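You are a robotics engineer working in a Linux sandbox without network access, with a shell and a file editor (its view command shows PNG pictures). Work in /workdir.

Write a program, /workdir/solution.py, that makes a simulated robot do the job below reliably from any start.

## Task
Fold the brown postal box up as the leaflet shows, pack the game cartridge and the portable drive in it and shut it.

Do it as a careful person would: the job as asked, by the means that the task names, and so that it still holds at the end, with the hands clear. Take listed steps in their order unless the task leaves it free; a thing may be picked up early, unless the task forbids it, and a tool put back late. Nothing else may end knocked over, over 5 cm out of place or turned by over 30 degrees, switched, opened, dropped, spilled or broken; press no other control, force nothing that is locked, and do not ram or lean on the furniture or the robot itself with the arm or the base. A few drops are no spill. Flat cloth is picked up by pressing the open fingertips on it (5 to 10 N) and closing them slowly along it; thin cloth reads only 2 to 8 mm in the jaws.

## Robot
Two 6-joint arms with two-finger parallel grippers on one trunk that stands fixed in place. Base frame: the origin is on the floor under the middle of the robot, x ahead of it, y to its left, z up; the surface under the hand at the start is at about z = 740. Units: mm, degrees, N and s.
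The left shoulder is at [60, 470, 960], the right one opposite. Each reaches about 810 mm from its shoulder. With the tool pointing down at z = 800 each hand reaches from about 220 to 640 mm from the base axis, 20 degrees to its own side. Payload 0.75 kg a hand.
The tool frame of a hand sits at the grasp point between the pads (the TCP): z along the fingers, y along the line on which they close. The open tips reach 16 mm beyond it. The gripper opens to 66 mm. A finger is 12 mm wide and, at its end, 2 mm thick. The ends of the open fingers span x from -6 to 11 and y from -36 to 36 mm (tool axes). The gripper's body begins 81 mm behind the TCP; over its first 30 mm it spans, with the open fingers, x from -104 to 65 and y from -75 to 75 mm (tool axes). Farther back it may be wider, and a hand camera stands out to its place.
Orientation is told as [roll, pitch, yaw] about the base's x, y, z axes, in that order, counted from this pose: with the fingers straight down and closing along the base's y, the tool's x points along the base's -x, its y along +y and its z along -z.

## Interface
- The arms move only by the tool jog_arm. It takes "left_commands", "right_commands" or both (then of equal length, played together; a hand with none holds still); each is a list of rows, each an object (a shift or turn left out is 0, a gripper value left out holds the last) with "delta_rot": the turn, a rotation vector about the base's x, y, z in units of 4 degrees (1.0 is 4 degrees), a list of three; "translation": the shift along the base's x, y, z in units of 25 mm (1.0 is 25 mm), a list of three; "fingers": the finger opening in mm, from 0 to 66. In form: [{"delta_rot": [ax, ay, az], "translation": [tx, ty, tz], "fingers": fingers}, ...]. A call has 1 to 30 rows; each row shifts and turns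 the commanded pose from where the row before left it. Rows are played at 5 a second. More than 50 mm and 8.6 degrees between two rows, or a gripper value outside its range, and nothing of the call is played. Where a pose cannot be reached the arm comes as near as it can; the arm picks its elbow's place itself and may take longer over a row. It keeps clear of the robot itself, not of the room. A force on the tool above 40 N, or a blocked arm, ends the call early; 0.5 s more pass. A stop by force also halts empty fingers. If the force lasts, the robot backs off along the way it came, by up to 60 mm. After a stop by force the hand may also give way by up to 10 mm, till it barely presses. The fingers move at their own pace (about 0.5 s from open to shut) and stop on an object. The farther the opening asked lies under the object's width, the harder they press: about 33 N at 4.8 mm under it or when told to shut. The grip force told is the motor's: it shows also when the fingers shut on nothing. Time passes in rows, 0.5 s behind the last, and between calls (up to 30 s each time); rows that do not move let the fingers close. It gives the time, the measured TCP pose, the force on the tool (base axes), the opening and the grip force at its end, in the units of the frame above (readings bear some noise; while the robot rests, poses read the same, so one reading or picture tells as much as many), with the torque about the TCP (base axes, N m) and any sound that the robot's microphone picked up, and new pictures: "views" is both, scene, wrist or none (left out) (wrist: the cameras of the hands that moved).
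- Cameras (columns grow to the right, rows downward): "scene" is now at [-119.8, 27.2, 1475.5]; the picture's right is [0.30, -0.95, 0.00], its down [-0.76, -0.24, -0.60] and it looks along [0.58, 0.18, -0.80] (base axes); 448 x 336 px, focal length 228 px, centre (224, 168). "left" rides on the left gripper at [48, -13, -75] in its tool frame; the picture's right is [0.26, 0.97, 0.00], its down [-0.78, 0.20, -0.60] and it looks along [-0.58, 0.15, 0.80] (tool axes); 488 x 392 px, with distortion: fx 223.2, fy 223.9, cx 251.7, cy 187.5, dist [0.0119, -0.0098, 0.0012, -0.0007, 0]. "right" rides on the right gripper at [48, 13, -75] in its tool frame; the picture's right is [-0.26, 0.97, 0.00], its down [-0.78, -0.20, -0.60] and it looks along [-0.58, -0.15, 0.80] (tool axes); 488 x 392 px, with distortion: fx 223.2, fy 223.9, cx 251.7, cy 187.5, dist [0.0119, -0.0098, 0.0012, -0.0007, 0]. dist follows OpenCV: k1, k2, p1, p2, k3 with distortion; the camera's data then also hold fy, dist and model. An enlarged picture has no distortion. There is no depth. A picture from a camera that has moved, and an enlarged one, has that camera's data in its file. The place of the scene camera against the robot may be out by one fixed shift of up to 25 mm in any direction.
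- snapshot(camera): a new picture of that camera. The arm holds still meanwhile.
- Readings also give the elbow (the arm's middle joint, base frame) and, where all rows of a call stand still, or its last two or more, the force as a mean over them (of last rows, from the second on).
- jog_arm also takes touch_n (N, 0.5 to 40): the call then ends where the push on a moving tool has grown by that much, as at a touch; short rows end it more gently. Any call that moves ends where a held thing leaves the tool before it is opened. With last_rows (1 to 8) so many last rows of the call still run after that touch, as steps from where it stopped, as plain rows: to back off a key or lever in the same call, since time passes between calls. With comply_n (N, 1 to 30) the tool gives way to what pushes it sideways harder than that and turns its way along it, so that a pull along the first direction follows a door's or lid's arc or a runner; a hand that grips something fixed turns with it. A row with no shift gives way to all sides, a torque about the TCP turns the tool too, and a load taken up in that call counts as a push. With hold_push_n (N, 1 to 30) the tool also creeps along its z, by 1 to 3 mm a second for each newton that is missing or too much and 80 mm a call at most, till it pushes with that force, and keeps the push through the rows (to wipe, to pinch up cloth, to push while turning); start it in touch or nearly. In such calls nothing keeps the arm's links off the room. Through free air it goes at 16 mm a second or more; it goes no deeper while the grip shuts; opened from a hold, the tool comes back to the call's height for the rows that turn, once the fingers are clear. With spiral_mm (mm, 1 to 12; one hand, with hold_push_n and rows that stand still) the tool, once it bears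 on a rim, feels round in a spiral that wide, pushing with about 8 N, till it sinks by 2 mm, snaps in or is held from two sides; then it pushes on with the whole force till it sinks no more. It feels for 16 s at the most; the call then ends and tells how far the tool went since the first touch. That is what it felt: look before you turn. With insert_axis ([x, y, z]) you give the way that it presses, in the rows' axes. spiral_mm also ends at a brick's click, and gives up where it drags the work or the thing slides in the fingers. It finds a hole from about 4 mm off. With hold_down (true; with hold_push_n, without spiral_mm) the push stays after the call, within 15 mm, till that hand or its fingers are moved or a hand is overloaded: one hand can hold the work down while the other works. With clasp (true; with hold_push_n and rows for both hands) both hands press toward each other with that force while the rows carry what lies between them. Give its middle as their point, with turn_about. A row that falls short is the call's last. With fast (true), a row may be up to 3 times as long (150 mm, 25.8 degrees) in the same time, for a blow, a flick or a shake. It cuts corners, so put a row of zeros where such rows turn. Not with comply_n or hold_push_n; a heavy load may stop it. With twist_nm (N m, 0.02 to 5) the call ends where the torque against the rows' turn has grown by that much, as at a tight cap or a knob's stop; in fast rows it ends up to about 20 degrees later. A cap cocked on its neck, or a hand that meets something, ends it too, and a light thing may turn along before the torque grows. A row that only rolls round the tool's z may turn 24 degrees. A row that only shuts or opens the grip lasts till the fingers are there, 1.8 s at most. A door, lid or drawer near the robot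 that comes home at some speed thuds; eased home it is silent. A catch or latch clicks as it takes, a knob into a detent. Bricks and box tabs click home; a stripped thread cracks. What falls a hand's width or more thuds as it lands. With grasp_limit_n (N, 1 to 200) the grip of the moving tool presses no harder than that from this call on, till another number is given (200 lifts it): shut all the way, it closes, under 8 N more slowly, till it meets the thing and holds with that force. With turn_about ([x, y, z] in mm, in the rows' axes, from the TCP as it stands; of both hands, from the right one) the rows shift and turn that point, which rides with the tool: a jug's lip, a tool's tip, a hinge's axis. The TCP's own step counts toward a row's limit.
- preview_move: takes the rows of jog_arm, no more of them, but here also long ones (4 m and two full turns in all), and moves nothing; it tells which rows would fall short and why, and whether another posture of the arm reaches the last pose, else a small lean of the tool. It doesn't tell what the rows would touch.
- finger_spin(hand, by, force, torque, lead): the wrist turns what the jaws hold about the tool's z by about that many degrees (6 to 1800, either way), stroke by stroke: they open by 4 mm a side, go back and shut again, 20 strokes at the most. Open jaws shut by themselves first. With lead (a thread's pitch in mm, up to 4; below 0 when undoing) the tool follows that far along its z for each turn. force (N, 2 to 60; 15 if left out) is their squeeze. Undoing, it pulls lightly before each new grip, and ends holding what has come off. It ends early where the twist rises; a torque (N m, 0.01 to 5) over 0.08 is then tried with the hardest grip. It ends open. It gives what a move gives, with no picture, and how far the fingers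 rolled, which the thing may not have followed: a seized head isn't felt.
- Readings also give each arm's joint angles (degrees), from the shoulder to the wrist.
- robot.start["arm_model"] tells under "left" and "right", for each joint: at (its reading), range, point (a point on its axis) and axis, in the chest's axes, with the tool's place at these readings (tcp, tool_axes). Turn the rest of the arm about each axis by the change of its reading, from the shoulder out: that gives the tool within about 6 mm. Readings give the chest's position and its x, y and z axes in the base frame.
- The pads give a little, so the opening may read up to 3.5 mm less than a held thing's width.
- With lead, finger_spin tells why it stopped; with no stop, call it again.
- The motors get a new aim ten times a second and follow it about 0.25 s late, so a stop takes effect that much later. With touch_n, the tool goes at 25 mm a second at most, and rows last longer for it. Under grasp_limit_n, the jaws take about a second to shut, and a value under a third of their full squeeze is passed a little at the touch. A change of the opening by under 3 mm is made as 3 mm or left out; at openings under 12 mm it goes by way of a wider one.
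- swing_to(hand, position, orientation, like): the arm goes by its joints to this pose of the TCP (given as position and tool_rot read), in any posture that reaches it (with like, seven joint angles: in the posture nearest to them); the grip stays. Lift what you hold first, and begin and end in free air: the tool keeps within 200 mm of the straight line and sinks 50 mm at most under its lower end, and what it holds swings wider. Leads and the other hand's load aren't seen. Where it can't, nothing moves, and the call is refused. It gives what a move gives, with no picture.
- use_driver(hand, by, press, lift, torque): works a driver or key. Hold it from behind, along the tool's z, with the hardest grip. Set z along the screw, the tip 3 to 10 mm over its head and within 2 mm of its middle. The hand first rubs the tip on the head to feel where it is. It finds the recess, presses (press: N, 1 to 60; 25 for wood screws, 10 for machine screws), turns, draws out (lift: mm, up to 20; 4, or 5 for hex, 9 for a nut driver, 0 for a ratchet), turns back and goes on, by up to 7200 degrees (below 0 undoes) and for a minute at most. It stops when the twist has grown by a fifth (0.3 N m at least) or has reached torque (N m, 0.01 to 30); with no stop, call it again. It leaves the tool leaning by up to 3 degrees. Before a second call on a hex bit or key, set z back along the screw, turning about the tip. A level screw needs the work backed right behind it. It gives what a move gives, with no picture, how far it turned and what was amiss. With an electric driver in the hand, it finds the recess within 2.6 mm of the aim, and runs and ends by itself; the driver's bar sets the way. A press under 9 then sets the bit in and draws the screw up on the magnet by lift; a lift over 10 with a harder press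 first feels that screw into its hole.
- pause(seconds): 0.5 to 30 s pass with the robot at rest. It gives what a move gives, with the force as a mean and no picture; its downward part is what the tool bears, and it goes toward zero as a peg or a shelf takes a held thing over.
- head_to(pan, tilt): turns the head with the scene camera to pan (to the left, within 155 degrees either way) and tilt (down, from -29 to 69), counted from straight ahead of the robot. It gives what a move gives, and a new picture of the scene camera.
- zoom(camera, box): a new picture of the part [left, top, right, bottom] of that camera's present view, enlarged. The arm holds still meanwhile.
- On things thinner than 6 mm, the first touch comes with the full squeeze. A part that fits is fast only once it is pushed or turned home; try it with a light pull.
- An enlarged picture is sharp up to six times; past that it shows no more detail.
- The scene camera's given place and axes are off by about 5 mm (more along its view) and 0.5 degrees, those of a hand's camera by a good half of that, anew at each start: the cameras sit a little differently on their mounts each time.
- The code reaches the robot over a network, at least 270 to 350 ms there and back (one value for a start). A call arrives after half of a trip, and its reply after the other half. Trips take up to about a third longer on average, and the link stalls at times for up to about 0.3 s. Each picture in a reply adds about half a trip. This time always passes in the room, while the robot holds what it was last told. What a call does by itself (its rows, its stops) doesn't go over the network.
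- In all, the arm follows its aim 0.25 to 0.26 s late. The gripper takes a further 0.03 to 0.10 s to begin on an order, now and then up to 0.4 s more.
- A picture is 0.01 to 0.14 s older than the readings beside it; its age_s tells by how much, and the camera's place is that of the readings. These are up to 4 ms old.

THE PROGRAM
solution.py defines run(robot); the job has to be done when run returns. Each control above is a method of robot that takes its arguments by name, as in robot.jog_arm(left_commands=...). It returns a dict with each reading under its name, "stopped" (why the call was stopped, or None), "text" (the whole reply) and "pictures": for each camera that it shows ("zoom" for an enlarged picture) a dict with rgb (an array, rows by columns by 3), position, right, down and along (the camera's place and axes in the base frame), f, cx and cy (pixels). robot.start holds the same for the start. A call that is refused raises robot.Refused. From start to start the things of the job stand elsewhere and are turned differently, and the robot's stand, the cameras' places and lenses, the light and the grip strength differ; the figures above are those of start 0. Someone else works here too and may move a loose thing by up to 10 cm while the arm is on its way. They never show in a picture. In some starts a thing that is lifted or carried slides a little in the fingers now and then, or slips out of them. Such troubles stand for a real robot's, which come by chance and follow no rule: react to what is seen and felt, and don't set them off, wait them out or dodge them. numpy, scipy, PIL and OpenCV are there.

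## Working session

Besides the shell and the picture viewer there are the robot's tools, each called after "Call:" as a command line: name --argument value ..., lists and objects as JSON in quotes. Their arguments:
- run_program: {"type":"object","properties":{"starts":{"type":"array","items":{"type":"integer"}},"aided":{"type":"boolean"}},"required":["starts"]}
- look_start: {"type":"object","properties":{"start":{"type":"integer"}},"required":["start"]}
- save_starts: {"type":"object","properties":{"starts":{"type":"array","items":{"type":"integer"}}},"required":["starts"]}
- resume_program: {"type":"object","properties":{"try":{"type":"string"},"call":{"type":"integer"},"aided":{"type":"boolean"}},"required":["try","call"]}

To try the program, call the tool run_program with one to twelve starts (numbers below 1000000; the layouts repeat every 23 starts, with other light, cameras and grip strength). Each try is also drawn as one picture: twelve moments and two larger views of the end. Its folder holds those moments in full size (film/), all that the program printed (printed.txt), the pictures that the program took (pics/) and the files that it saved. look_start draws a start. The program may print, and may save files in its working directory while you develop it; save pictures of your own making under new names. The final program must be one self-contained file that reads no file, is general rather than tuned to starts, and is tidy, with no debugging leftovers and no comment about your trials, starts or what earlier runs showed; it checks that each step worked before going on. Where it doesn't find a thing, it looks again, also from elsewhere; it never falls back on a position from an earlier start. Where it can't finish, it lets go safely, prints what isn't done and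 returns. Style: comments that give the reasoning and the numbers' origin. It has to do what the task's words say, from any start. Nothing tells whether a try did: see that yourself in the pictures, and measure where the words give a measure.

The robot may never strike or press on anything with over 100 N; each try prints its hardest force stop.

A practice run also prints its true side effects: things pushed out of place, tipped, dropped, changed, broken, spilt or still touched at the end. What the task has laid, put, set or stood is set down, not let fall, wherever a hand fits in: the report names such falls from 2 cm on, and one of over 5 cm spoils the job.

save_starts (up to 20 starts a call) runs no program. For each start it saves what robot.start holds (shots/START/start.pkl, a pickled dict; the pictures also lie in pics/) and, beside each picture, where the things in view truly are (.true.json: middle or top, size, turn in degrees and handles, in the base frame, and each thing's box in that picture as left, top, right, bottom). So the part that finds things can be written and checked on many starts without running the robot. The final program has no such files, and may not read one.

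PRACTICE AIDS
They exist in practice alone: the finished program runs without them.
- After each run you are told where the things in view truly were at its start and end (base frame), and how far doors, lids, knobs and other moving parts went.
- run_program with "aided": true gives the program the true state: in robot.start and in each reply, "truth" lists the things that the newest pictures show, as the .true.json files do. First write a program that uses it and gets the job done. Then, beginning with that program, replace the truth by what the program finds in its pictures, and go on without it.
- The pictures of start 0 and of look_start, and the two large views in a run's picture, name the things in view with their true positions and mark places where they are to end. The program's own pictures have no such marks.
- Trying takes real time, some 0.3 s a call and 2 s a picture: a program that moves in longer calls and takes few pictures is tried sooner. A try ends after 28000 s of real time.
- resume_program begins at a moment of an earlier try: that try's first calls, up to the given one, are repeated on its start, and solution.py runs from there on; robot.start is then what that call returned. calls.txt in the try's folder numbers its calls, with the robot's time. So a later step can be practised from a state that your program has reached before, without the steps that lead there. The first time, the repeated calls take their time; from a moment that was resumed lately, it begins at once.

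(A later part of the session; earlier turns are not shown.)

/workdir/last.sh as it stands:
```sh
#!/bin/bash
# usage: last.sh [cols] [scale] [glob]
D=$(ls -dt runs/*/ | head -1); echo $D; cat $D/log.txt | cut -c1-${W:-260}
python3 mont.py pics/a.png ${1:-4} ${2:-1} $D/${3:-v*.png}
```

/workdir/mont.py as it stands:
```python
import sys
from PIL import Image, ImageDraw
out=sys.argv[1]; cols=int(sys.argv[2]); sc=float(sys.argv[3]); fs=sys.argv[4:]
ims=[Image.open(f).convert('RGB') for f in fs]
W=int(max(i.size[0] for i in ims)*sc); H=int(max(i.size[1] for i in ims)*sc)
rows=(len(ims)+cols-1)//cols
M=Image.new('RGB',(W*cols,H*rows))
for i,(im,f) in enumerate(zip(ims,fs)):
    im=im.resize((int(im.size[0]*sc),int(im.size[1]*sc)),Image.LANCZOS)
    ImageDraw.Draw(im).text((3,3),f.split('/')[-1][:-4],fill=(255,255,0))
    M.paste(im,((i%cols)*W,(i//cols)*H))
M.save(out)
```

Call:
resume_program --try "runs/010_start20" --call 9 --aided true

```text
start 20: the program crashed; ended at 47 s after 5 calls; force stops 1, the hardest at 40 N; side effects: none; picture: runs/011_start20/film.png
truly, at the start (base frame, mm): brown postal box middle [403.0, 299.0, 741.0], turned 0.0 degrees; game cartridge middle [425.0, 71.0, 748.0], turned 82.0 degrees; brown postal box inside top [403.0, 301.0, 743.0], turned 0.0 degrees; portable drive middle [379.0, -37.0, 748.0], turned 175.0 degrees; video lead middle [310.0, -130.0, 743.0]; brown postal box inner wall middle [402.0, 156.0, 741.0], turned to 0.0 degrees (shut 90.0, open 0.0); brown postal box back wall middle [403.0, 387.0, 741.0], turned to -0.0 degrees (shut 90.0, open 0.0); brown postal box left front ear middle [292.0, 209.0, 741.0], turned to -0.0 degrees (shut 90.0, open 0.0); brown postal box lid middle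 [404.0, 470.0, 741.0], turned to -0.0 degrees (shut 90.0, open 0.0); brown postal box left back ear middle [293.0, 387.0, 741.0], turned to 0.0 degrees (shut 90.0, open 0.0); brown postal box left lid wing middle [304.0, 473.0, 741.0], turned to 0.0 degrees (shut 90.0, open 0.0); brown postal box wall top middle [402.0, 183.0, 741.0], turned to -0.0 degrees (shut 90.0, open 0.0); video plug middle [430.0, -102.0, 745.0], turned -90.0 degrees; brown postal box front wall middle [403.0, 211.0, 741.0], turned to -0.0 degrees (shut 90.0, open 0.0); brown postal box left side middle [292.0, 299.0, 741.0], turned to -0.0 degrees (shut 90.0, open 0.0); brown postal box lid flap middle [404.0, 549.0, 741.0], turned to 0.0 degrees (shut 90.0, open 0.0)
truly, at the end (base frame, mm): brown postal box middle [393.0, 295.0, 741.0], turned 6.0 degrees; game cartridge middle [425.0, 71.0, 748.0], turned 82.0 degrees; brown postal box inside top [392.0, 296.0, 743.0], turned 6.0 degrees; portable drive middle [379.0, -37.0, 748.0], turned 175.0 degrees; brown postal box right side middle [503.0, 307.0, 742.0], turned to 0.0 degrees (shut 90.0, open 0.0); brown postal box right front ear middle [512.0, 217.0, 742.0], turned to 0.1 degrees (shut 90.0, open 0.0); brown postal box right back ear middle [493.0, 394.0, 742.0], turned to 0.1 degrees (shut 90.0, open 0.0); brown postal box front wall middle [402.0, 207.0, 742.0], turned to 0.0 degrees (shut 90.0, open 0.0); brown postal box back wall middle [383.0, 383.0, 742.0], turned to 0.0 degrees (shut 90.0, open 0.0); brown postal box wall top middle [405.0, 180.0, 742.0], turned to -0.0 degrees (shut 90.0, open 0.0); brown postal box inner wall middle [408.0, 153.0, 742.0], turned to -0.0 degrees (shut 90.0, open 0.0); brown postal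 box right lid wing middle [473.0, 478.0, 742.0], turned to 0.0 degrees (shut 90.0, open 0.0); brown postal box lid middle [374.0, 465.0, 742.0], turned to -0.0 degrees (shut 90.0, open 0.0); brown postal box left side middle [283.0, 283.0, 742.0], turned to 0.0 degrees (shut 90.0, open 0.0); brown postal box left front ear middle [292.0, 194.0, 742.0], turned to 0.0 degrees (shut 90.0, open 0.0); brown postal box left back ear middle [273.0, 370.0, 742.0], turned to 0.0 degrees (shut 90.0, open 0.0)
truly, parts that move: brown postal box inner wall turns from 90 (shut) to 0 (open) degrees: 0 at the start, 0 to 0 on the way, -0 at the end; brown postal box back wall turns from 90 (shut) to 0 (open) degrees: -0 at the start, -0 to -0 on the way, 0 at the end; brown postal box left front ear turns from 90 (shut) to 0 (open) degrees: -0 at the start, -0 to -0 on the way, 0 at the end; brown postal box lid turns from 90 (shut) to 0 (open) degrees: -0 at the start, -0 to -0 on the way, -0 at the end; brown postal box left back ear turns from 90 (shut) to 0 (open) degrees: 0 at the start, 0 to 0 on the way, 0 at the end; brown postal box left lid wing turns from 90 (shut) to 0 (open) degrees: 0 at the start, 0 to 0 on the way, 0 at the end; brown postal box wall top turns from 90 (shut) to 0 (open) degrees: -0 at the start, -0 to -0 on the way, -0 at the end; brown postal box front wall turns from 90 (shut) to 0 (open) degrees: -0 at the start, -0 to -0 on the way, 0 at the end
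Traceback (most recent call last):
  File "solution.py", line 457, in run
    rig.line(L,*pose(75,Z,-2.5,66),step=3,learn=False); rep(L,box,'press')
    ~~~~~~~~^^^^^^^^^^^^^^^^^^^^^^^^^^^^^^^^^^^^^^^^^^
  File "solution.py", line 343, in line
    return s.follow(hand,[blend(a,b,(i+1)/n) for i in range(n)],[grip]*n,**k)
           ~~~~~~~~^^^^^^^^^^^^^^^^^^^^^^^^^^^^^^^^^^^^^^^^^^^^^^^^^^^^^^^^^^
  File "solution.py", line 339, in follow
    return s.play(hand,qs,grips,**k)
           ~~~~~~^^^^^^^^^^^^^^^^^^^
  File "solution.py", line 333, in play
    hand.cmd=hand.told; hand.sense[:]=0; raise Halted(trouble)
                                         ^^^^^^^^^^^^^^^^^^^^^
<run_path>.Halted: stopped in row 29 (left hand): the force on the tool passed its limit at 40 N (the readings are from after the stop); the commanded pose is now the measured one
```

```bash
cd /workdir; ./last.sh
```

```text
runs/011_start20/
[12] see above 244 0.00 [403. 299.] -0.30  cam [-0. -0. -0. -0. -0.  0.] | T box=[403, 299, 741],0,tilt0
[12]  left tip- [109.5 -15.1  65.9] tip+ [44.5 -4.8 62.6] z [0.08, 0.23, -0.97] err [-32.6  -7.1  51. ] F [-7.   5.3  1.6] g 65.90 0.10
[13]  left tip- [109.5 -15.1  65.9] tip+ [44.5 -4.8 62.6] z [0.08, 0.23, -0.97] err [-32.6  -7.1  60. ] F [-7.   5.3  1.6] g 65.90 0.10
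```

```bash
cd /workdir && ls -la . dev runs && cat build.py last.sh && cat dev/kin.py
```

```text
.:
total 113936
drwxr-xr-x  7 agent agent      4096 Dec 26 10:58 .
drwxr-xr-x 22 root  root       4096 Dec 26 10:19 ..
-rw-r--r--  1 agent agent       401 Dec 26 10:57 build.py
-rw-r--r--  1 agent agent 116583485 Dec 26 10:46 cal20.pkl
drwxr-xr-x  2 agent agent      4096 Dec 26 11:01 dev
-rw-r--r--  1 agent agent       974 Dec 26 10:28 geo.py
-rwxr-xr-x  1 agent agent       185 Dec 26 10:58 last.sh
-rw-r--r--  1 agent agent       550 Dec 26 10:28 mont.py
drwxr-xr-x  2 agent agent      4096 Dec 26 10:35 pics
drwxr-xr-x 12 agent agent      4096 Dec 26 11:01 runs
drwxr-xr-x 25 agent agent      4096 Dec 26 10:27 shots
-rw-r--r--  1 agent agent     29815 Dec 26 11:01 solution.py
drwxr-xr-x  3 agent agent      4096 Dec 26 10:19 start0
-rw-r--r--  1 agent agent      1400 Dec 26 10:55 t.py
-rw-r--r--  1 agent agent       638 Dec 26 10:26 tab.py

dev:
total 68
drwxr-xr-x 2 agent agent  4096 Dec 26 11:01 .
drwxr-xr-x 7 agent agent  4096 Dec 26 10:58 ..
-rw-r--r-- 1 agent agent  2142 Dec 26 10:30 base.py
-rw-r--r-- 1 agent agent  6118 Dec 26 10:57 ctl.py
-rw-r--r-- 1 agent agent   948 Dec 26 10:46 dbg.py
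-rw-r--r-- 1 agent agent  2724 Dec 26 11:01 devtools.py
-rw-r--r-- 1 agent agent  1424 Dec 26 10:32 e1.py
-rw-r--r-- 1 agent agent  1223 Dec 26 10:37 e2.py
-rw-r--r-- 1 agent agent  1499 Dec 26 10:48 e3.py
-rw-r--r-- 1 agent agent  2014 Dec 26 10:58 kin.py
-rw-r--r-- 1 agent agent  1213 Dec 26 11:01 p1.py
-rw-r--r-- 1 agent agent  1467 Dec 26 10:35 u.py
-rw-r--r-- 1 agent agent 13835 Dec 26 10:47 vis.py

runs:
total 48
drwxr-xr-x 12 agent agent 4096 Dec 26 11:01 .
drwxr-xr-x  7 agent agent 4096 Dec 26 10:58 ..
drwxr-xr-x  3 agent agent 4096 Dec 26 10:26 002_start1
drwxr-xr-x  4 agent agent 4096 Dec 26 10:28 004_start0
drwxr-xr-x  4 agent agent 4096 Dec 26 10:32 005_start20
drwxr-xr-x  4 agent agent 4096 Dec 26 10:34 006_start20
drwxr-xr-x  4 agent agent 4096 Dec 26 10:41 007_start20
drwxr-xr-x  4 agent agent 4096 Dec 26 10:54 008_start4
drwxr-xr-x  4 agent agent 4096 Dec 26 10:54 008_start6
drwxr-xr-x  4 agent agent 4096 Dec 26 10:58 009_start20
drwxr-xr-x  4 agent agent 4096 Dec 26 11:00 010_start20
drwxr-xr-x  4 agent agent 4096 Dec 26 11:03 011_start20
import sys,base64,zlib
main=sys.argv[1]; src=''.join(open(f'dev/{f}.py').read()+'\n' for f in ('vis','kin','ctl','dbg','devtools'))
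ck=None
if len(sys.argv)>2:
    import pickle
    raw=open(sys.argv[2],'rb').read(); ck=base64.b64encode(zlib.compress(raw)).decode(); print('resume at call',pickle.loads(raw)[0]['calls'])
open('solution.py','w').write(src+f'CK={ck!r}\n'+open(f'dev/{main}.py').read())
#!/bin/bash
# usage: last.sh [cols] [scale] [glob]
D=$(ls -dt runs/*/ | head -1); echo $D; cat $D/log.txt | cut -c1-${W:-260}
python3 mont.py pics/a.png ${1:-4} ${2:-1} $D/${3:-v*.png}
DOWN=np.diag([-1.,1.,-1.])
def from_rpy(rpy): return Rot.from_euler('xyz',rpy,degrees=True).as_matrix()@DOWN
def turn_between(A,B): return Rot.from_matrix(B@A.T).as_rotvec(degrees=True)
SHOULDER={'left':np.array([60,470,960.]),'right':np.array([60,-470,960.])}
FLANGE=np.array([[0,0,1],[0,1,0],[-1,0,0.]])
UPPER=np.hypot(60,300); FORE=300.; HAND=199.7
def _rx(a): c,s=np.cos(np.radians(a)),np.sin(np.radians(a)); return np.array([[1,0,0],[0,c,-s],[0,s,c]])
def _ry(a): c,s=np.cos(np.radians(a)),np.sin(np.radians(a)); return np.array([[c,0,s],[0,1,0],[-s,0,c]])
def _rz(a): c,s=np.cos(np.radians(a)),np.sin(np.radians(a)); return np.array([[c,-s,0],[s,c,0],[0,0,1]])
def joints_of(reply,hand):
    q=np.delete(np.array(reply[hand+'_joint angles'],float),2)
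    if hand=='left': q[[0,3,5]]*=-1
    return q
def forward(hand,q):
    p=SHOULDER[hand].copy(); R=_rz(q[0]); A=[R[:,2]]; P=[p]
    for turn,ax,a,d in ((_ry,1,q[1],[60,0,300]),(_ry,1,q[2]-90,[200,0,0]),(_rx,0,q[3],[100,0,0]),(_ry,1,q[4],[104.7,0,0]),(_rx,0,q[5],[95,0,0])):
        A.append(R[:,ax]); P.append(p); R=R@turn(a); p=p+R@d
    return p,R@FLANGE,np.array(A),np.array(P)
def arm_jacobian(hand,q):
    p,_,A,P=forward(hand,q); return np.r_[np.cross(A,p-P).T*np.pi/180,A.T]
def inverse(hand,p,R,near):
    w=p-HAND*R[:,2]-SHOULDER[hand]; r=np.hypot(w[0],w[1]); L=min(np.hypot(r,w[2]),UPPER+FORE-0.01)
    q0=np.degrees(np.arctan2(w[1],w[0]))
    lift=np.arctan2(w[2],r)+np.arccos((UPPER**2+L*L-FORE**2)/(2*UPPER*L))
    q1=np.degrees(np.arctan2(300,60)-lift)
    bend=np.degrees(np.arccos((L*L-UPPER**2-FORE**2)/(2*UPPER*FORE)))
    q2=bend+90-np.degrees(np.arctan2(300,60))
    M=(_rz(q0)@_ry(q1+q2-90)).T@R@FLANGE.T
    q4=np.degrees(np.arccos(np.clip(M[0,0],-1,1))); q3=np.degrees(np.arctan2(M[1,0],-M[2,0])); q5=np.degrees(np.arctan2(M[0,1],M[0,2]))
    options=[np.array([q0,q1,q2,q3,q4,q5]),np.array([q0,q1,q2,q3+180,-q4,q5+180])]
    options=[(q+180)%360-180 for q in options]
    return min(options,key=lambda q:abs(q-near)@[1,1,1,3,1,1])
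```

```bash
cd /workdir && cat dev/ctl.py dev/devtools.py dev/p1.py
```

```text
FRICTION=np.array([0.3,0.68,0.5,0.2,0.2,0.25])
TIP=np.array([3.2,0,16.])
class Halted(Exception): pass
def tool_axes(point,close):
    z=unit(point); y=unit(np.asarray(close,float)-z*(z@close)); return np.c_[np.cross(y,z),y,z]
def tcp_for(tip,R,side=0,opening=0):
    return np.asarray(tip,float)-R@(TIP+[0,side*opening/2,0])
def blend(a,b,t):
    return a[0]+t*(b[0]-a[0]),rotv(t*turn_between(a[1],b[1]))@a[1]
class Hand:
    def __init__(s,name,reply):
        s.name=name; s.offset=np.zeros(6); s.shift=np.zeros(3); s.local=np.zeros(6); s.mount=nominal_mount(name)
        s.read(reply); s.cmd=s.told; s.bias=np.zeros(6); s.sense=np.zeros(6); s.goal=s.q.copy(); s.grip=66.
    def read(s,reply):
        s.told=np.array(reply[s.name+'_position'],float),from_rpy(reply[s.name+'_tool_rot'])
        s.q=joints_of(reply,s.name); q=inverse(s.name,*s.told,s.q)
        if abs(q-s.q).max()<0.6: s.q=(s.q+q)/2
        s.opening=reply[s.name+'_gripper_width']; s.force=np.array(reply[s.name+'_ft_force']); s.squeeze=reply[s.name+'_gripper_force']
    def pose_at(s,q):
        p,R,_,_=forward(s.name,q+s.offset); return p+s.shift+s.local[:3],rotv(s.local[3:])@R
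    @property
    def pose(s): return s.pose_at(s.q)
    def tip(s,side=0):
        p,R=s.pose; return p+R@(TIP+[0,side*s.opening/2,0])
    def joints_for(s,p,R,near=None):
        near=s.q if near is None else near
        return inverse(s.name,p-s.shift-s.local[:3],rotv(-s.local[3:])@R,near+s.offset)-s.offset
    def rows(s,qs,grips):
        rows=[]; prev=s.q
        for q,g in zip(qs,grips):
            s.sense=np.clip(s.sense+(q-prev)/0.1,-1,1) if rows else np.clip(s.sense+np.sign(q-prev)*np.maximum(abs(q-prev)-0.06,0)/0.08,-1,1); prev=q
            p,R,_,_=forward(s.name,q+s.bias+FRICTION*s.sense)
            d,w=p-s.cmd[0],turn_between(s.cmd[1],R); k=min(1,49/(np.linalg.norm(d)+1e-9),8.5/(np.linalg.norm(w)+1e-9)); d,w=d*k,w*k
            s.cmd=(s.cmd[0]+d,rotv(w)@s.cmd[1]); row={'translation':(d/25).tolist(),'delta_rot':(w/4).tolist()}
            if g is not None: row['fingers']=s.grip=float(np.clip(g,0,66))
            rows.append(row)
        s.goal=prev
        return rows
    def learn(s,gain=0.7):
        s.bias=np.clip(s.bias+gain*np.clip(s.goal-s.q,-1,1),-2.5,2.5)
class Rig:
    def __init__(s,robot):
        s.robot=robot; s.calls=0; s.hands={n:Hand(n,robot.start) for n in('left','right')}; s.left,s.right=s.hands['left'],s.hands['right']; s.last=robot.start
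    def call(s,name,**k):
        r=getattr(s.robot,name)(**k); s.calls+=1
        if 'left_position' in r:
            for h in s.hands.values(): h.read(r)
            s.last=r
        return r
    def play(s,hand,qs,grips=None,learn=True,**k):
        grips=[None]*len(qs) if grips is None else list(grips)
        for i in range(0,len(qs),30):
            final=i+30>=len(qs)
            r=s.call('jog_arm',**{hand.name+'_commands':hand.rows(qs[i:i+30],grips[i:i+30])},**{a:b for a,b in k.items() if final or a!='views'})
            trouble=r['stopped'] or next((f'{a}: {b}' for a,b in r.items() if 'out of reach' in a),None)
            if trouble:
                hand.cmd=hand.told; hand.sense[:]=0; raise Halted(trouble)
            if learn: hand.learn()
        return r
    def follow(s,hand,poses,grips=None,**k):
        qs=[]; q=hand.q
        for p,R in poses: q=hand.joints_for(p,R,q); qs.append(q)
        return s.play(hand,qs,grips,**k)
    def line(s,hand,p,R=None,grip=None,step=25,turn=6,**k):
        a=hand.pose; b=(np.asarray(p,float),a[1] if R is None else R)
        n=int(max(np.linalg.norm(b[0]-a[0])/step,np.linalg.norm(turn_between(a[1],b[1]))/turn))+1
        return s.follow(hand,[blend(a,b,(i+1)/n) for i in range(n)],[grip]*n,**k)
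    def swing(s,hand,p,R,grip=None,**k):
        q=hand.joints_for(np.asarray(p,float),R); n=1
        while True:
            qs=np.linspace(hand.q,q,n+1); P=[forward(hand.name,x)[:2] for x in qs]
            if all(np.linalg.norm(b[0]-a[0])<36 and np.linalg.norm(turn_between(a[1],b[1]))<7.2 for a,b in zip(P,P[1:])): break
            n+=1
        return s.play(hand,qs[1:],[grip]*n,**k)
    def settle(s,hand,p,R,tol=1.0,tries=3):
        for _ in range(tries):
            if np.linalg.norm(hand.pose[0]-p)<tol: break
            s.follow(hand,[(p,R)])
    def wrist_view(s,hand,reply=None):
        reply=reply or s.call('snapshot',camera=hand.name)
        v=View(reply['pictures'][hand.name]); p,R=hand.pose
        v.p,v.R,v.anchor=p+R@hand.mount[0],R@hand.mount[1],p.copy(); hide_fingers(v,p,R,hand.opening)
        return v
    def calibrate(s,hand,box,poses,free_box):
        seen=[]
        for p,R in poses:
            s.swing(hand,p,R,grip=66); r=s.call('snapshot',camera=hand.name)
            if not seen:
                *hand.mount,quality,_=calibrate_mount(hand.name,r['pictures'][hand.name],hand.opening)
            v=s.wrist_view(hand,r); first=not seen
            _,info=fit([v],box,np.zeros(6),np.zeros(len(NAMES)),[12,12,12,4,4,4] if first else [4,4,4,2,2,2],(45,30,18,10,5,3) if first else (20,10,5,3))
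            seen.append((hand.q.copy(),v.anchor,v.R@hand.mount[1].T,np.hypot(info['sd'][-6:],[.4,.4,.4,.15,.15,.15])))
            x=np.r_[hand.offset,hand.shift]; prior=np.array([1,1,1,2.5,2.5,2.5,15,15,15.])
            for _ in range(3):
                H=np.diag(1/prior**2); g=-x/prior**2
                for q,p,R,sd in seen:
                    pf,Rf,_,_=forward(hand.name,q+x[:6]); J=np.c_[arm_jacobian(hand.name,q+x[:6]),np.eye(6)[:,:3]]/sd[:,None]
                    e=np.r_[p-pf-x[6:],turn_between(Rf,R)]/sd; H+=J.T@J; g+=J.T@e
                x=x+np.linalg.solve(H,g)
            hand.offset,hand.shift=x[:6],x[6:]
            log('cal',hand.name,info['n'],info['share'],x,e*sd)
    def look(s,hand,box,box_sd=(2,2,1),q_sd=None,radii=(14,8,4,3),cam_sd=(1,1,1,.4,.4,.4),tag=''):
        v=s.wrist_view(hand); qs=np.zeros(len(NAMES))
        for n,sd in (q_sd or {}).items(): qs[IDX[n]]=sd
        new,info=fit([v],box,[box_sd[0],box_sd[1],0,0,0,box_sd[2]],qs,cam_sd,radii)
        hand.local+=info['x'][-6:]
        show(tag,v,new,info)
        return new
import pickle,base64,zlib,time
np.set_printoptions(suppress=True,precision=1,linewidth=200)
RIG=None; _LOG=open('log.txt','w')
def _fmt(a): return '%.2f'%a if isinstance(a,(float,np.floating)) else str(a)
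def log(*a): print('[%d]'%(RIG.calls if RIG else 0),*[_fmt(x) for x in a],file=_LOG,flush=True)
def say(*a): log(*a); print('[%d]'%(RIG.calls if RIG else 0),*[_fmt(x) for x in a])
def angles(box): return ' '.join('%s=%.0f'%(n.replace(' ','_'),a) for n,a in zip(NAMES,box.q) if abs(a)>0.5)
def truth(r=None):
    r=r or RIG.lastpic; T=r.get('truth') or []
    if isinstance(T,dict): T=T.get('things',[])
    return ' '.join(('%s=%.1f'%(t['name'][17:].replace(' ','_'),t['now']) if 'now' in t else 'box=%s,%.0f,tilt%s'%([int(c) for c in t['centre']],t['yaw'],t.get('tilt'))) for t in T if t['name'].startswith('brown') and (abs(t.get('now',0))>0.6 or t['name']=='brown postal box'))
def show(tag,v,box,info):
    cv2.imwrite('v%03d_%s.png'%(RIG.calls,tag),draw(v,box,1)[...,::-1])
    log('see',tag,info['n'],info['share'],box.p[:2],box.yaw,angles(box),'cam',info['x'][-6:],'| T',truth())
class Spy:
    def __init__(s,robot): s._r=robot; s.start=robot.start; s.Refused=robot.Refused
    def __getattr__(s,n):
        f=getattr(s._r,n)
        def g(**k):
            r=f(**k)
            if r.get('pictures') and RIG: RIG.lastpic={'truth':r.get('truth')}
            for a in r:
                if 'sound' in a or 'hear' in a or 'micro' in a: log('SOUND',a,r[a])
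            return r
        return g
def checkpoint(name,**extra):
    d={k:v for k,v in RIG.__dict__.items() if k not in('robot','last')}
    enc=lambda o:('H',o.__dict__) if isinstance(o,Hand) else ('B',o.__dict__) if isinstance(o,Box) else o
    d={k:enc(v) for k,v in d.items() if k!='hands'}
    pickle.dump((d,{k:enc(v) for k,v in extra.items()}),open('ck_%s.pkl'%name,'wb')); log('CHECKPOINT',name,RIG.calls)
def restore(rig,blob):
    d,extra=pickle.loads(zlib.decompress(base64.b64decode(blob)))
    def dec(o):
        if isinstance(o,tuple) and len(o)==2 and isinstance(o[0],str) and o[0] in 'HB' and isinstance(o[1],dict):
            x=object.__new__(Hand if o[0]=='H' else Box); x.__dict__.update(o[1]); return x
        return o
    rig.__dict__.update({k:dec(v) for k,v in d.items()}); rig.hands={'left':rig.left,'right':rig.right}
    return {k:dec(v) for k,v in extra.items()}
def rep(h,box,tag=''):
    p,R=h.pose; loc=lambda P:box.R.T@(P-[*box.p[:2],TABLE])
    log(tag,h.name,'tip-',loc(h.tip(-1)),'tip+',loc(h.tip(1)),'z',(box.R.T@R[:,2]).round(2).tolist(),'err',p-h.pose_at(h.goal)[0],'F',h.force,'g',h.opening,h.squeeze)
def scene_shot(P,half,tag=''):
    v=RIG.scene_cam; u,w=v.project(np.array(P,float)) if False else (None,None)
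def run(robot):
    global RIG
    robot=Spy(robot); RIG=rig=Rig(robot); L,Rt=rig.left,rig.right
    box=restore(rig,CK)['box']
    def pose(xa,za,lean,g):
        ex,ey,ez=box.R.T
        R=tool_axes(-ez*np.cos(np.radians(lean))+ex*np.sin(np.radians(lean)),ex)
        return tcp_for([*(box.p+ex*xa)[:2],TABLE+za],R,-1,g),R
    rig.swing(L,*pose(75,60,-2.5,66),grip=66)
    rig.line(L,*pose(75,15,-2.5,66),grip=66); box=rig.look(L,box,tag='above'); rep(L,box)
    rig.line(L,*pose(75,6,-2.5,66),step=4); rep(L,box)
    Z=-14
    rig.line(L,*pose(75,Z,-2.5,66),step=3,learn=False); rep(L,box,'press')
    for g in (60,56,52):
        rig.follow(L,[pose(75,Z,-2.5,max(g,58))]*3,[g]*3,learn=False); rep(L,box,'close')
    box=rig.look(L,box,tag='close',q_sd={'side+':3}); rep(L,box)
    for a0,a1 in ((-2.5,2),(2,8),(8,18),(18,30)):
        rig.follow(L,[pose(75,Z,a,56) for a in np.linspace(a0,a1,5)[1:]],[50]*4,learn=False); rep(L,box,'lean'); box['side+']+=a1-a0; box=rig.look(L,box,tag='lean',q_sd={'side+':8},radii=(25,14,8,4,3))
    rig.follow(L,[pose(75,Z,30,66)]*3,[66]*3,learn=False); rep(L,box,'open'); box=rig.look(L,box,tag='open',q_sd={'side+':15},radii=(40,25,14,8,4,3))
    checkpoint('end',box=box)
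```

```bash
cd /workdir && cat dev/vis.py dev/dbg.py
```

```text
import numpy as np, cv2
from scipy.spatial.transform import Rotation as Rot
from scipy.ndimage import gaussian_filter1d

TABLE=740.0
HALF_T=1.5
def mirror(pts): return [(-x,y) for x,y in reversed(pts)]
def symmetric(pts): return list(pts)+mirror(pts)
SIDE=[(86.5,-60.7),(134.6,-60.7),(134.6,60.7),(86.5,60.7)]
FRONT_EAR=[(89.7,-60.7),(89.7,-119.2),(122.6,-119.2),(132.6,-99.0),(132.6,-60.7)]
BACK_EAR=[(132.5,60.7),(132.5,97.0),(122.5,117.0),(89.1,117.0),(89.1,60.7)]
WING=[(82.1,117.8),(90.0,120.0),(97.9,125.4),(105.8,134.2),(113.7,146.4),(121.7,162.6),(121.7,208.4),(82.1,223.5)]
# name: parent, a point on the crease, its direction, outline (anticlockwise)
PANELS={
 'base':(None,(0,0),(1,0),symmetric([(86.5,-64),(86.5,64)])),
 'side-':('base',(-86.5,0),(0,1),mirror(SIDE)),
 'side+':('base',(86.5,0),(0,-1),SIDE),
 'front ear-':('side-',(0,-60.7),(-1,0),mirror(FRONT_EAR)),
 'front ear+':('side+',(0,-60.7),(-1,0),FRONT_EAR),
 'back ear-':('side-',(0,60.7),(1,0),mirror(BACK_EAR)),
 'back ear+':('side+',(0,60.7),(1,0),BACK_EAR),
 'front':('base',(0,-64),(-1,0),symmetric([(87.7,-112.1),(87.7,-64)])),
 'top':('front',(0,-112.1),(-1,0),symmetric([(83.8,-119.1),(83.8,-112.1)])),
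 'inner':('top',(0,-119.1),(-1,0),symmetric([(29.7,-163.4),(31.8,-166.3),(63.1,-166.3),(65.2,-163.4),(81.1,-163.4),(83.8,-119.1)])),
 'back':('base',(0,64),(1,0),symmetric([(86.3,64),(86.3,112.1)])),
 'lid':('back',(0,112.1),(1,0),symmetric([(82.1,112.1),(82.1,230.2)])),
 'wing-':('lid',(-82.1,0),(0,1),mirror(WING)),
 'wing+':('lid',(82.1,0),(0,-1),WING),
 'flap':('lid',(0,230.2),(1,0),symmetric([(77.2,230.2),(65.3,269.4)])),
}
SLOT=[(29.4,-57.9),(29.4,-54.0),(65.4,-54.0),(65.4,-57.9)]
NAMES=list(PANELS); IDX={n:i for i,n in enumerate(NAMES)}
PARENT=[IDX.get(PANELS[n][0],-1) for n in NAMES]
PIVOT=np.array([(*PANELS[n][1],0) for n in NAMES],float)
AXIS=np.array([(*PANELS[n][2],0) for n in NAMES],float)
def _moved_by():
    m=np.zeros((len(NAMES),len(NAMES)),bool)
    for k in range(1,len(NAMES)):
        m[k]=m[PARENT[k]]; m[k,k]=True
    return m
MOVED_BY=_moved_by()
RES=4; X0,Y0=-150,-180
def _raster():
    lab=np.full((470*RES,300*RES),255,np.uint8)
    def fill(poly,v): cv2.fillPoly(lab,[np.round((np.array(poly)-(X0,Y0))*RES*8-4).astype(np.int32)],v,shift=3)
    for k,n in enumerate(NAMES): fill(PANELS[n][3],k)
    fill(SLOT,255); fill(mirror(SLOT),255)
    return lab
LABEL=_raster()
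GAP=[cv2.distanceTransform((LABEL!=k).astype(np.uint8),cv2.DIST_L2,3)[::2,::2]/RES for k in range(len(NAMES))]
def lookup(img,xy,res):
    i=((xy[...,1]-Y0)*res).astype(int).clip(0,img.shape[0]-1); j=((xy[...,0]-X0)*res).astype(int).clip(0,img.shape[1]-1)
    return img[i,j]
def _samples(step=3.0):
    out=[]
    polys=[(k,PANELS[n][3]) for k,n in enumerate(NAMES)]+[(0,SLOT),(0,mirror(SLOT))]
    e=0
    for k,poly in polys:
        for a,b in zip(poly,poly[1:]+poly[:1]):
            a,b=np.array(a,float),np.array(b,float); L=np.linalg.norm(b-a); t=(b-a)/L; n=np.array([t[1],-t[0]])
            cnt=max(1,int(round(L/step)))
            for s in (np.arange(cnt)+.5)/cnt:
                p=a+s*(b-a); nb=lookup(LABEL,p+0.7*n,RES)
                out.append((k,-1 if nb==255 else nb,*p,0,*t,0,*n,0,e))
            e+=1
    o=np.array(out,float)
    return o[:,0].astype(int),o[:,1].astype(int),o[:,2:5],o[:,5:8],o[:,8:11],o[:,11].astype(int)
S_PANEL,S_NEXT,S_POINT,S_TANGENT,S_OUT,S_EDGE=_samples()

def rotv(v): return Rot.from_rotvec(v,degrees=True).as_matrix()
def unit(v): return np.asarray(v,float)/np.linalg.norm(v,axis=-1,keepdims=True)

class Box:
    def __init__(s,x,y,yaw):
        s.p=np.array([x,y,TABLE+HALF_T]); s.R=rotv([0,0,yaw]); s.q=np.zeros(len(NAMES))
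    def copy(s):
        b=Box(0,0,0); b.p,b.R,b.q=s.p.copy(),s.R.copy(),s.q.copy(); return b
    def __getitem__(s,n): return s.q[IDX[n]]
    def __setitem__(s,n,v): s.q[IDX[n]]=v
    @property
    def yaw(s): return np.degrees(np.arctan2(s.R[1,0],s.R[0,0]))
    def frames(s):
        Rs=np.empty((len(NAMES),3,3)); ps=np.empty((len(NAMES),3)); Rs[0],ps[0]=s.R,s.p
        turns=rotv(AXIS*s.q[:,None])
        for k in range(1,len(NAMES)):
            j=PARENT[k]; Rs[k]=Rs[j]@turns[k]; ps[k]=ps[j]+(Rs[j]-Rs[k])@PIVOT[k]
        return Rs,ps
    def at(s,name,pt):
        Rs,ps=s.frames(); k=IDX[name]; return np.asarray(pt,float)@Rs[k].T+ps[k]

class View:
    def __init__(s,pic):
        s.rgb=np.asarray(pic['rgb'],np.float32); s.p=np.array(pic['position'],float)
        u,_,vt=np.linalg.svd(np.c_[pic['right'],pic['down'],pic['along']]); s.R=u@vt
        s.f=np.array([pic['f'],pic.get('fy',pic['f'])]); s.c=np.array([pic['cx'],pic['cy']]); s.dist=np.array(pic.get('dist',np.zeros(5)),float)
        s.size=np.array(s.rgb.shape[1::-1]); s.hidden=np.zeros(s.rgb.shape[:2],np.uint8)
        s.grey=s.rgb.mean(-1)
        r,b=s.rgb[...,0],s.rgb[...,2]; ratio=(r+1)/(b+1); plain=(s.grey>70)&(ratio<1.25)&(ratio>0.8)
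        s.cast=np.median(ratio[plain]) if plain.sum()>500 else 1.0
        s.brown=r-s.cast*b
    def depth(s,P): return (P-s.p)@s.R[:,2]
    def project(s,P):
        d=(np.asarray(P,float)-s.p)@s.R; z=np.maximum(d[...,2],1e-3); x,y=(d[...,0]/z).clip(-50,50),(d[...,1]/z).clip(-50,50)
        k1,k2,p1,p2,_=s.dist; r2=np.minimum(x*x+y*y,2.5); g=1+k1*r2+k2*r2*r2
        return np.stack([x*g+2*p1*x*y+p2*(r2+2*x*x),y*g+p1*(r2+2*y*y)+2*p2*x*y],-1)*s.f+s.c
    def rays(s,uv):
        K=np.array([[s.f[0],0,s.c[0]],[0,s.f[1],s.c[1]],[0,0,1]])
        xy=cv2.undistortPoints(np.asarray(uv,float).reshape(-1,1,2),K,s.dist)[:,0]
        return np.c_[xy,np.ones(len(xy))]@s.R.T
    def on_plane(s,uv,z):
        d=s.rays(uv); return s.p+d*((z-s.p[2])/d[:,2])[:,None]
    def sample(s,img,uv,mode=cv2.INTER_LINEAR):
        uv=(np.asarray(uv)-0.5).astype(np.float32)
        if uv.ndim==2: return cv2.remap(img,uv[:,None,0],uv[:,None,1],mode,borderMode=cv2.BORDER_REPLICATE)[:,0]
        return cv2.remap(img,uv[...,0],uv[...,1],mode,borderMode=cv2.BORDER_REPLICATE)
    def open_at(s,uv,rim=2):
        inside=((uv>rim)&(uv<s.size-rim)).all(-1)
        return inside&(s.sample(s.hidden,uv.clip(0,s.size),cv2.INTER_NEAREST)==0)
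    def hide(s,pts,grow=3):
        pts=pts[s.depth(pts)>3]
        if len(pts)<3: return
        hull=cv2.convexHull(s.project(pts).clip(-4000,4000).astype(np.int32))
        cv2.fillConvexPoly(s.hidden,hull,1); cv2.polylines(s.hidden,[hull],True,1,2*grow+1)
    def gradient(s,P,n):
        """How far an image point moves along n for a shift of P."""
        d=(P-s.p)@s.R; z=d[:,2]; m=n*s.f
        return np.c_[m[:,0]/z,m[:,1]/z,-(m[:,0]*d[:,0]+m[:,1]*d[:,1])/z**2]@s.R.T

def finger_points(side,opening):
    rows=[(16,-1.5,8,0,2.8),(-20,-14,16.2,3.1,15.5),(-38,-20,22,4.7,22),(-52,-28,31,6,26),(-64,-26,29,7,26),(-85,-18,22,7,26)]
    return np.array([(x,side*(opening/2+y),z) for z,x0,x1,y0,y1 in rows for x in (x0,x1) for y in (y0,y1)],float)
def hide_fingers(view,p,R,opening,grow=3):
    for side in (-1,1):
        f=finger_points(side,opening)@R.T+p
        view.hide(f[:12],grow); view.hide(f[8:],grow+6)

def cast(view,Rs,ps,P,own):
    """For rays through P: is another panel in front of it, is one behind it."""
    front=np.zeros(len(P),bool); behind=np.zeros(len(P),bool); L=np.linalg.norm(P-view.p,axis=1)
    for k in range(len(NAMES)):
        o=Rs[k].T@(view.p-ps[k]); d=(P-view.p)@Rs[k]; dz=np.where(abs(d[:,2])<1e-6,1e-6,d[:,2])
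        for z in (HALF_T,-HALF_T):
            t=((z-o[2])/dz).clip(-1,20); gap=lookup(GAP[k],o[:2]+t[:,None]*d[:,:2],RES/2)
            hit=(gap<0.5)&(t>0)&(own!=k)
            front|=hit&((t-1)*L<-2.0); behind|=hit&((t-1)*L>=-2.0)&(z*o[2]>0)
    return front,behind

def edges(view,box,use=None):
    Rs,ps=box.frames(); R=Rs[S_PANEL]
    eye=np.einsum('kji,kj->ki',Rs,view.p-ps); face=np.sign(eye[:,2]); sf=face[S_PANEL]
    local=S_POINT+np.outer(sf*HALF_T,[0,0,1])
    sight=unit(eye[S_PANEL]-local)
    crease=S_NEXT>=0; turned=crease&(face[S_NEXT]!=sf)
    # at a crease the outline is the rounded back of the fold
    T=S_TANGENT; side=unit(np.cross(T,sight)+1e-9); side*=np.sign((side*S_OUT).sum(1))[:,None]
    local=np.where(turned[:,None],S_POINT+HALF_T*side,local)
    P=np.einsum('nij,nj->ni',R,local)+ps[S_PANEL]; Tw=np.einsum('nij,nj->ni',R,T); Ow=np.einsum('nij,nj->ni',R,side)
    uv=view.project(P); ok=(view.depth(P)>15)&(abs(sight[:,2])>0.1)&(~crease|turned&(sf<0))
    if use is not None: ok&=use[S_PANEL]
    ok&=view.open_at(uv)
    i=np.flatnonzero(ok)
    front,behind=cast(view,Rs,ps,P[i]+1.0*Ow[i],S_PANEL[i])
    front|=cast(view,Rs,ps,P[i]-1.5*Ow[i],S_PANEL[i])[0]
    i,behind=i[~front],behind[~front]
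    t=view.project(P[i]+0.5*Tw[i])-uv[i]; n=unit(np.c_[t[:,1],-t[:,0]]+1e-9)
    n*=np.sign(((view.project(P[i]+0.5*Ow[i])-uv[i])*n).sum(1))[:,None]
    cut_seen=((sight[i]*S_OUT[i]).sum(1)>0.15)&~crease[i]
    return dict(i=i,local=local[i],P=P[i],uv=uv[i],n=n,faint=behind&~cut_seen,weight=(np.linalg.norm(t,axis=1)*6/4).clip(0.1,1))

def find_edges(view,e,radius,keep=3):
    s=np.arange(-radius-3,radius+3.1,0.5); X=e['uv'][:,None]+s[None,:,None]*e['n'][:,None]
    c=view.sample(view.brown,X); g=view.sample(view.grey,X)
    inner=np.roll(gaussian_filter1d(c,3,axis=1),5,axis=1); inner_g=np.roll(gaussian_filter1d(g,3,axis=1),5,axis=1)
    is_card=(inner/(inner_g+5)-0.12).clip(0,0.1)*10
    fall=-gaussian_filter1d(c,2,axis=1,order=1)*5/(np.maximum(inner,0)+6)
    step=abs(gaussian_filter1d(g,2,axis=1,order=1))*5/(inner_g+15)*3
    score=np.where(e['faint'][:,None],step,fall)*is_card
    a,b,d=score[:,:-2],score[:,1:-1],score[:,2:]
    peak=(b>a)&(b>=d)&(b>0.2)&(abs(s[1:-1])<=radius)&view.open_at(X[:,1:-1])
    where=s[1:-1]+0.25*(a-d)/np.minimum(a-2*b+d,-1e-6)
    value=np.where(peak,np.minimum(b,0.6)/0.6,0)
    best=np.argsort(-value*(1-0.5*abs(where)/radius),axis=1)[:,:keep]
    return np.take_along_axis(where,best,1),np.take_along_axis(value,best,1)

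def jacobian(view,box,e,frames):
    Rs,ps=frames; k=S_PANEL[e['i']]; P=np.einsum('nij,nj->ni',Rs[k],e['local'])+ps[k]
    g=view.gradient(P,e['n']); rad=np.pi/180
    axes=np.einsum('kij,kj->ki',Rs,AXIS); pivots=np.einsum('kij,kj->ki',Rs,PIVOT)+ps
    Jq=(np.cross(axes[None],P[:,None]-pivots[None])*g[:,None]).sum(-1)*MOVED_BY[k]*rad
    Jbox=np.c_[g,np.cross(P-box.p,g)*rad]
    Jcam=-np.c_[g,np.cross(P-view.anchor,g)*rad]
    return P,np.c_[Jbox,Jq],Jcam

def fit(views,box,box_sd,q_sd,cam_sd,radii=(20,10,5,3),use=None):
    """views share one camera correction (shift, turn about views[0].anchor)."""
    box=box.copy(); nq=len(NAMES); sd=np.r_[box_sd,q_sd,cam_sd].clip(1e-3,None); x=np.zeros(len(sd)); H=np.diag(1/sd**2)
    for radius in radii:
        found=[]
        for v in views:
            e=edges(v,box,use)
            if len(e['i']): found.append((v,e,*find_edges(v,e,radius)))
        if not found: return box,dict(n=0,good=0,share=0,sd=sd,x=x,found=[])
        for width in radius*np.array([0.7,0.55,0.42,0.33,0.25,0.2]):
            H=np.diag(1/sd**2); g=-x/sd**2; frames=box.frames(); res=[]
            for v,e,where,value in found:
                P,Jb,Jc=jacobian(v,box,e,frames); J=np.c_[Jb,Jc]
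                r=where-((v.project(P)-e['uv'])*e['n']).sum(1)[:,None]
                like=value/(1+(r/width)**2)**2; tot=like.sum(1)
                rr=(like*r).sum(1)/(tot+1e-9); w=np.minimum(tot,1)*e['weight']/(2.5*width)**2
                H+=J.T@(J*w[:,None]); g+=J.T@(w*rr); res.append(((abs(r)<1.5)&(value>0)).any(1))
            dx=np.linalg.solve(H,g); x+=dx
            box.p+=dx[:3]; box.R=rotv(dx[3:6])@box.R; box.q+=dx[6:6+nq]
            turn=rotv(dx[-3:])
            for v in views:
                v.p=v.anchor+dx[-6:-3]+turn@(v.p-v.anchor); v.R=turn@v.R; v.anchor=v.anchor+dx[-6:-3]
    good=np.concatenate(res); clear=np.concatenate([~f[1]['faint'] for f in found]); panel=np.concatenate([S_PANEL[f[1]['i']] for f in found])
    return box,dict(n=len(good),good=good.sum(),share=good[clear].mean() if clear.any() else 0,sd=np.sqrt(np.diag(np.linalg.inv(H))),x=x,found=found,
                    per_panel=(np.bincount(panel,good,nq),np.bincount(panel,minlength=nq)))

MOUNT_AT=np.array([48.2,12.77,-74.5])
def nominal_mount(hand):
    sg=-1 if hand=='left' else 1
    along=unit([-0.5768,-0.1527*sg,0.8025]); right=np.array([-0.2558*sg,0.9667,0]); right=unit(right-along*(right@along))
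    return MOUNT_AT*[1,sg,1],np.c_[right,np.cross(along,right),along]
def calibrate_mount(hand,pic,opening):
    v=View(pic); v.p,v.R=nominal_mount(hand); P=[];T=[];I=[]
    for side in (-1,1):
        at=lambda x,y,z:np.array([x,side*(opening/2+y),z])
        near,far,outer=at(8,-0.12,16),at(-1.53,-0.12,16),at(8,2.7,16)
        for a,b,ts in ((near,far,np.linspace(.2,.8,7)),(far,at(-23.89,5.73,-50),np.linspace(.04,.85,24)),(outer,at(16.17,15.51,-20),np.linspace(.04,.8,20))):
            P+=[a+t*(b-a) for t in ts]; T+=[unit(b-a)]*len(ts); I+=[at(2,8,-5)]*len(ts)
    P,T,I=np.array(P),np.array(T),np.array(I); sd=np.array([2.5,2.5,2.5,.3,.3,.3]); x=np.zeros(6)
    for radius in (22,14,8,4,2.5,2):
        uv=v.project(P); t=v.project(P+T)-uv; n=unit(np.c_[t[:,1],-t[:,0]]); n*=np.sign(((uv-v.project(I))*n).sum(1))[:,None]
        s=np.arange(-radius-3,radius+3.1,0.5); prof=v.sample(v.grey,uv[:,None]+s[None,:,None]*n[:,None])
        d=gaussian_filter1d(prof,1.6,axis=1,order=1)*(abs(s)<=radius+0.5); k=d.argmax(1).clip(1,len(s)-2); i=np.arange(len(k))
        a,b,c=d[i,k-1],d[i,k],d[i,k+1]; off=s[k]+0.25*(a-c)/np.minimum(a-2*b+c,-1e-6); ok=(b>3)&(abs(off)<radius)
        for _ in range(5):
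            r=off-((v.project(P)-uv)*n).sum(1); g=v.gradient(P,n); J=-np.c_[g,np.cross(P-v.p,g)*np.pi/180]
            w=ok/(1+(r/max(0.5,radius/4))**2)/0.25
            dx=np.linalg.solve(J.T@(J*w[:,None])+np.diag(1/sd**2),J.T@(w*r)-x/sd**2); x+=dx; v.p=v.p+dx[:3]; v.R=rotv(dx[3:])@v.R
    return v.p,v.R,(ok&(abs(r)<0.7)).mean(),x
def draw(v,box,sc=2,found=None):
    im=cv2.resize((255*(v.rgb/255)**0.75).astype(np.uint8),None,fx=sc,fy=sc,interpolation=cv2.INTER_CUBIC).copy()
    cs,_=cv2.findContours(cv2.resize(v.hidden,None,fx=sc,fy=sc,interpolation=cv2.INTER_NEAREST),cv2.RETR_LIST,cv2.CHAIN_APPROX_SIMPLE); cv2.drawContours(im,cs,-1,(90,90,160),1)
    e=edges(v,box)
    if len(e['i']):
        wh,val=find_edges(v,e,3); good=((abs(wh)<1.5)&(val>0)).any(1)
        for uv,g,f in zip(e['uv'],good,e['faint']):
            cv2.circle(im,tuple(np.round((uv*sc-.5)*8).astype(int)),10,((0,255,255) if f else (0,255,0)) if g else ((255,0,255) if f else (255,0,0)),-1,cv2.LINE_AA,3)
    return im
def tile(ims,cols,path):
    H=max(i.shape[0] for i in ims);W=max(i.shape[1] for i in ims); M=np.zeros((H*((len(ims)+cols-1)//cols),W*cols,3),np.uint8)
    for k,i in enumerate(ims): M[k//cols*H:k//cols*H+i.shape[0],k%cols*W:k%cols*W+i.shape[1]]=i
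    cv2.imwrite(path,M[...,::-1])
```

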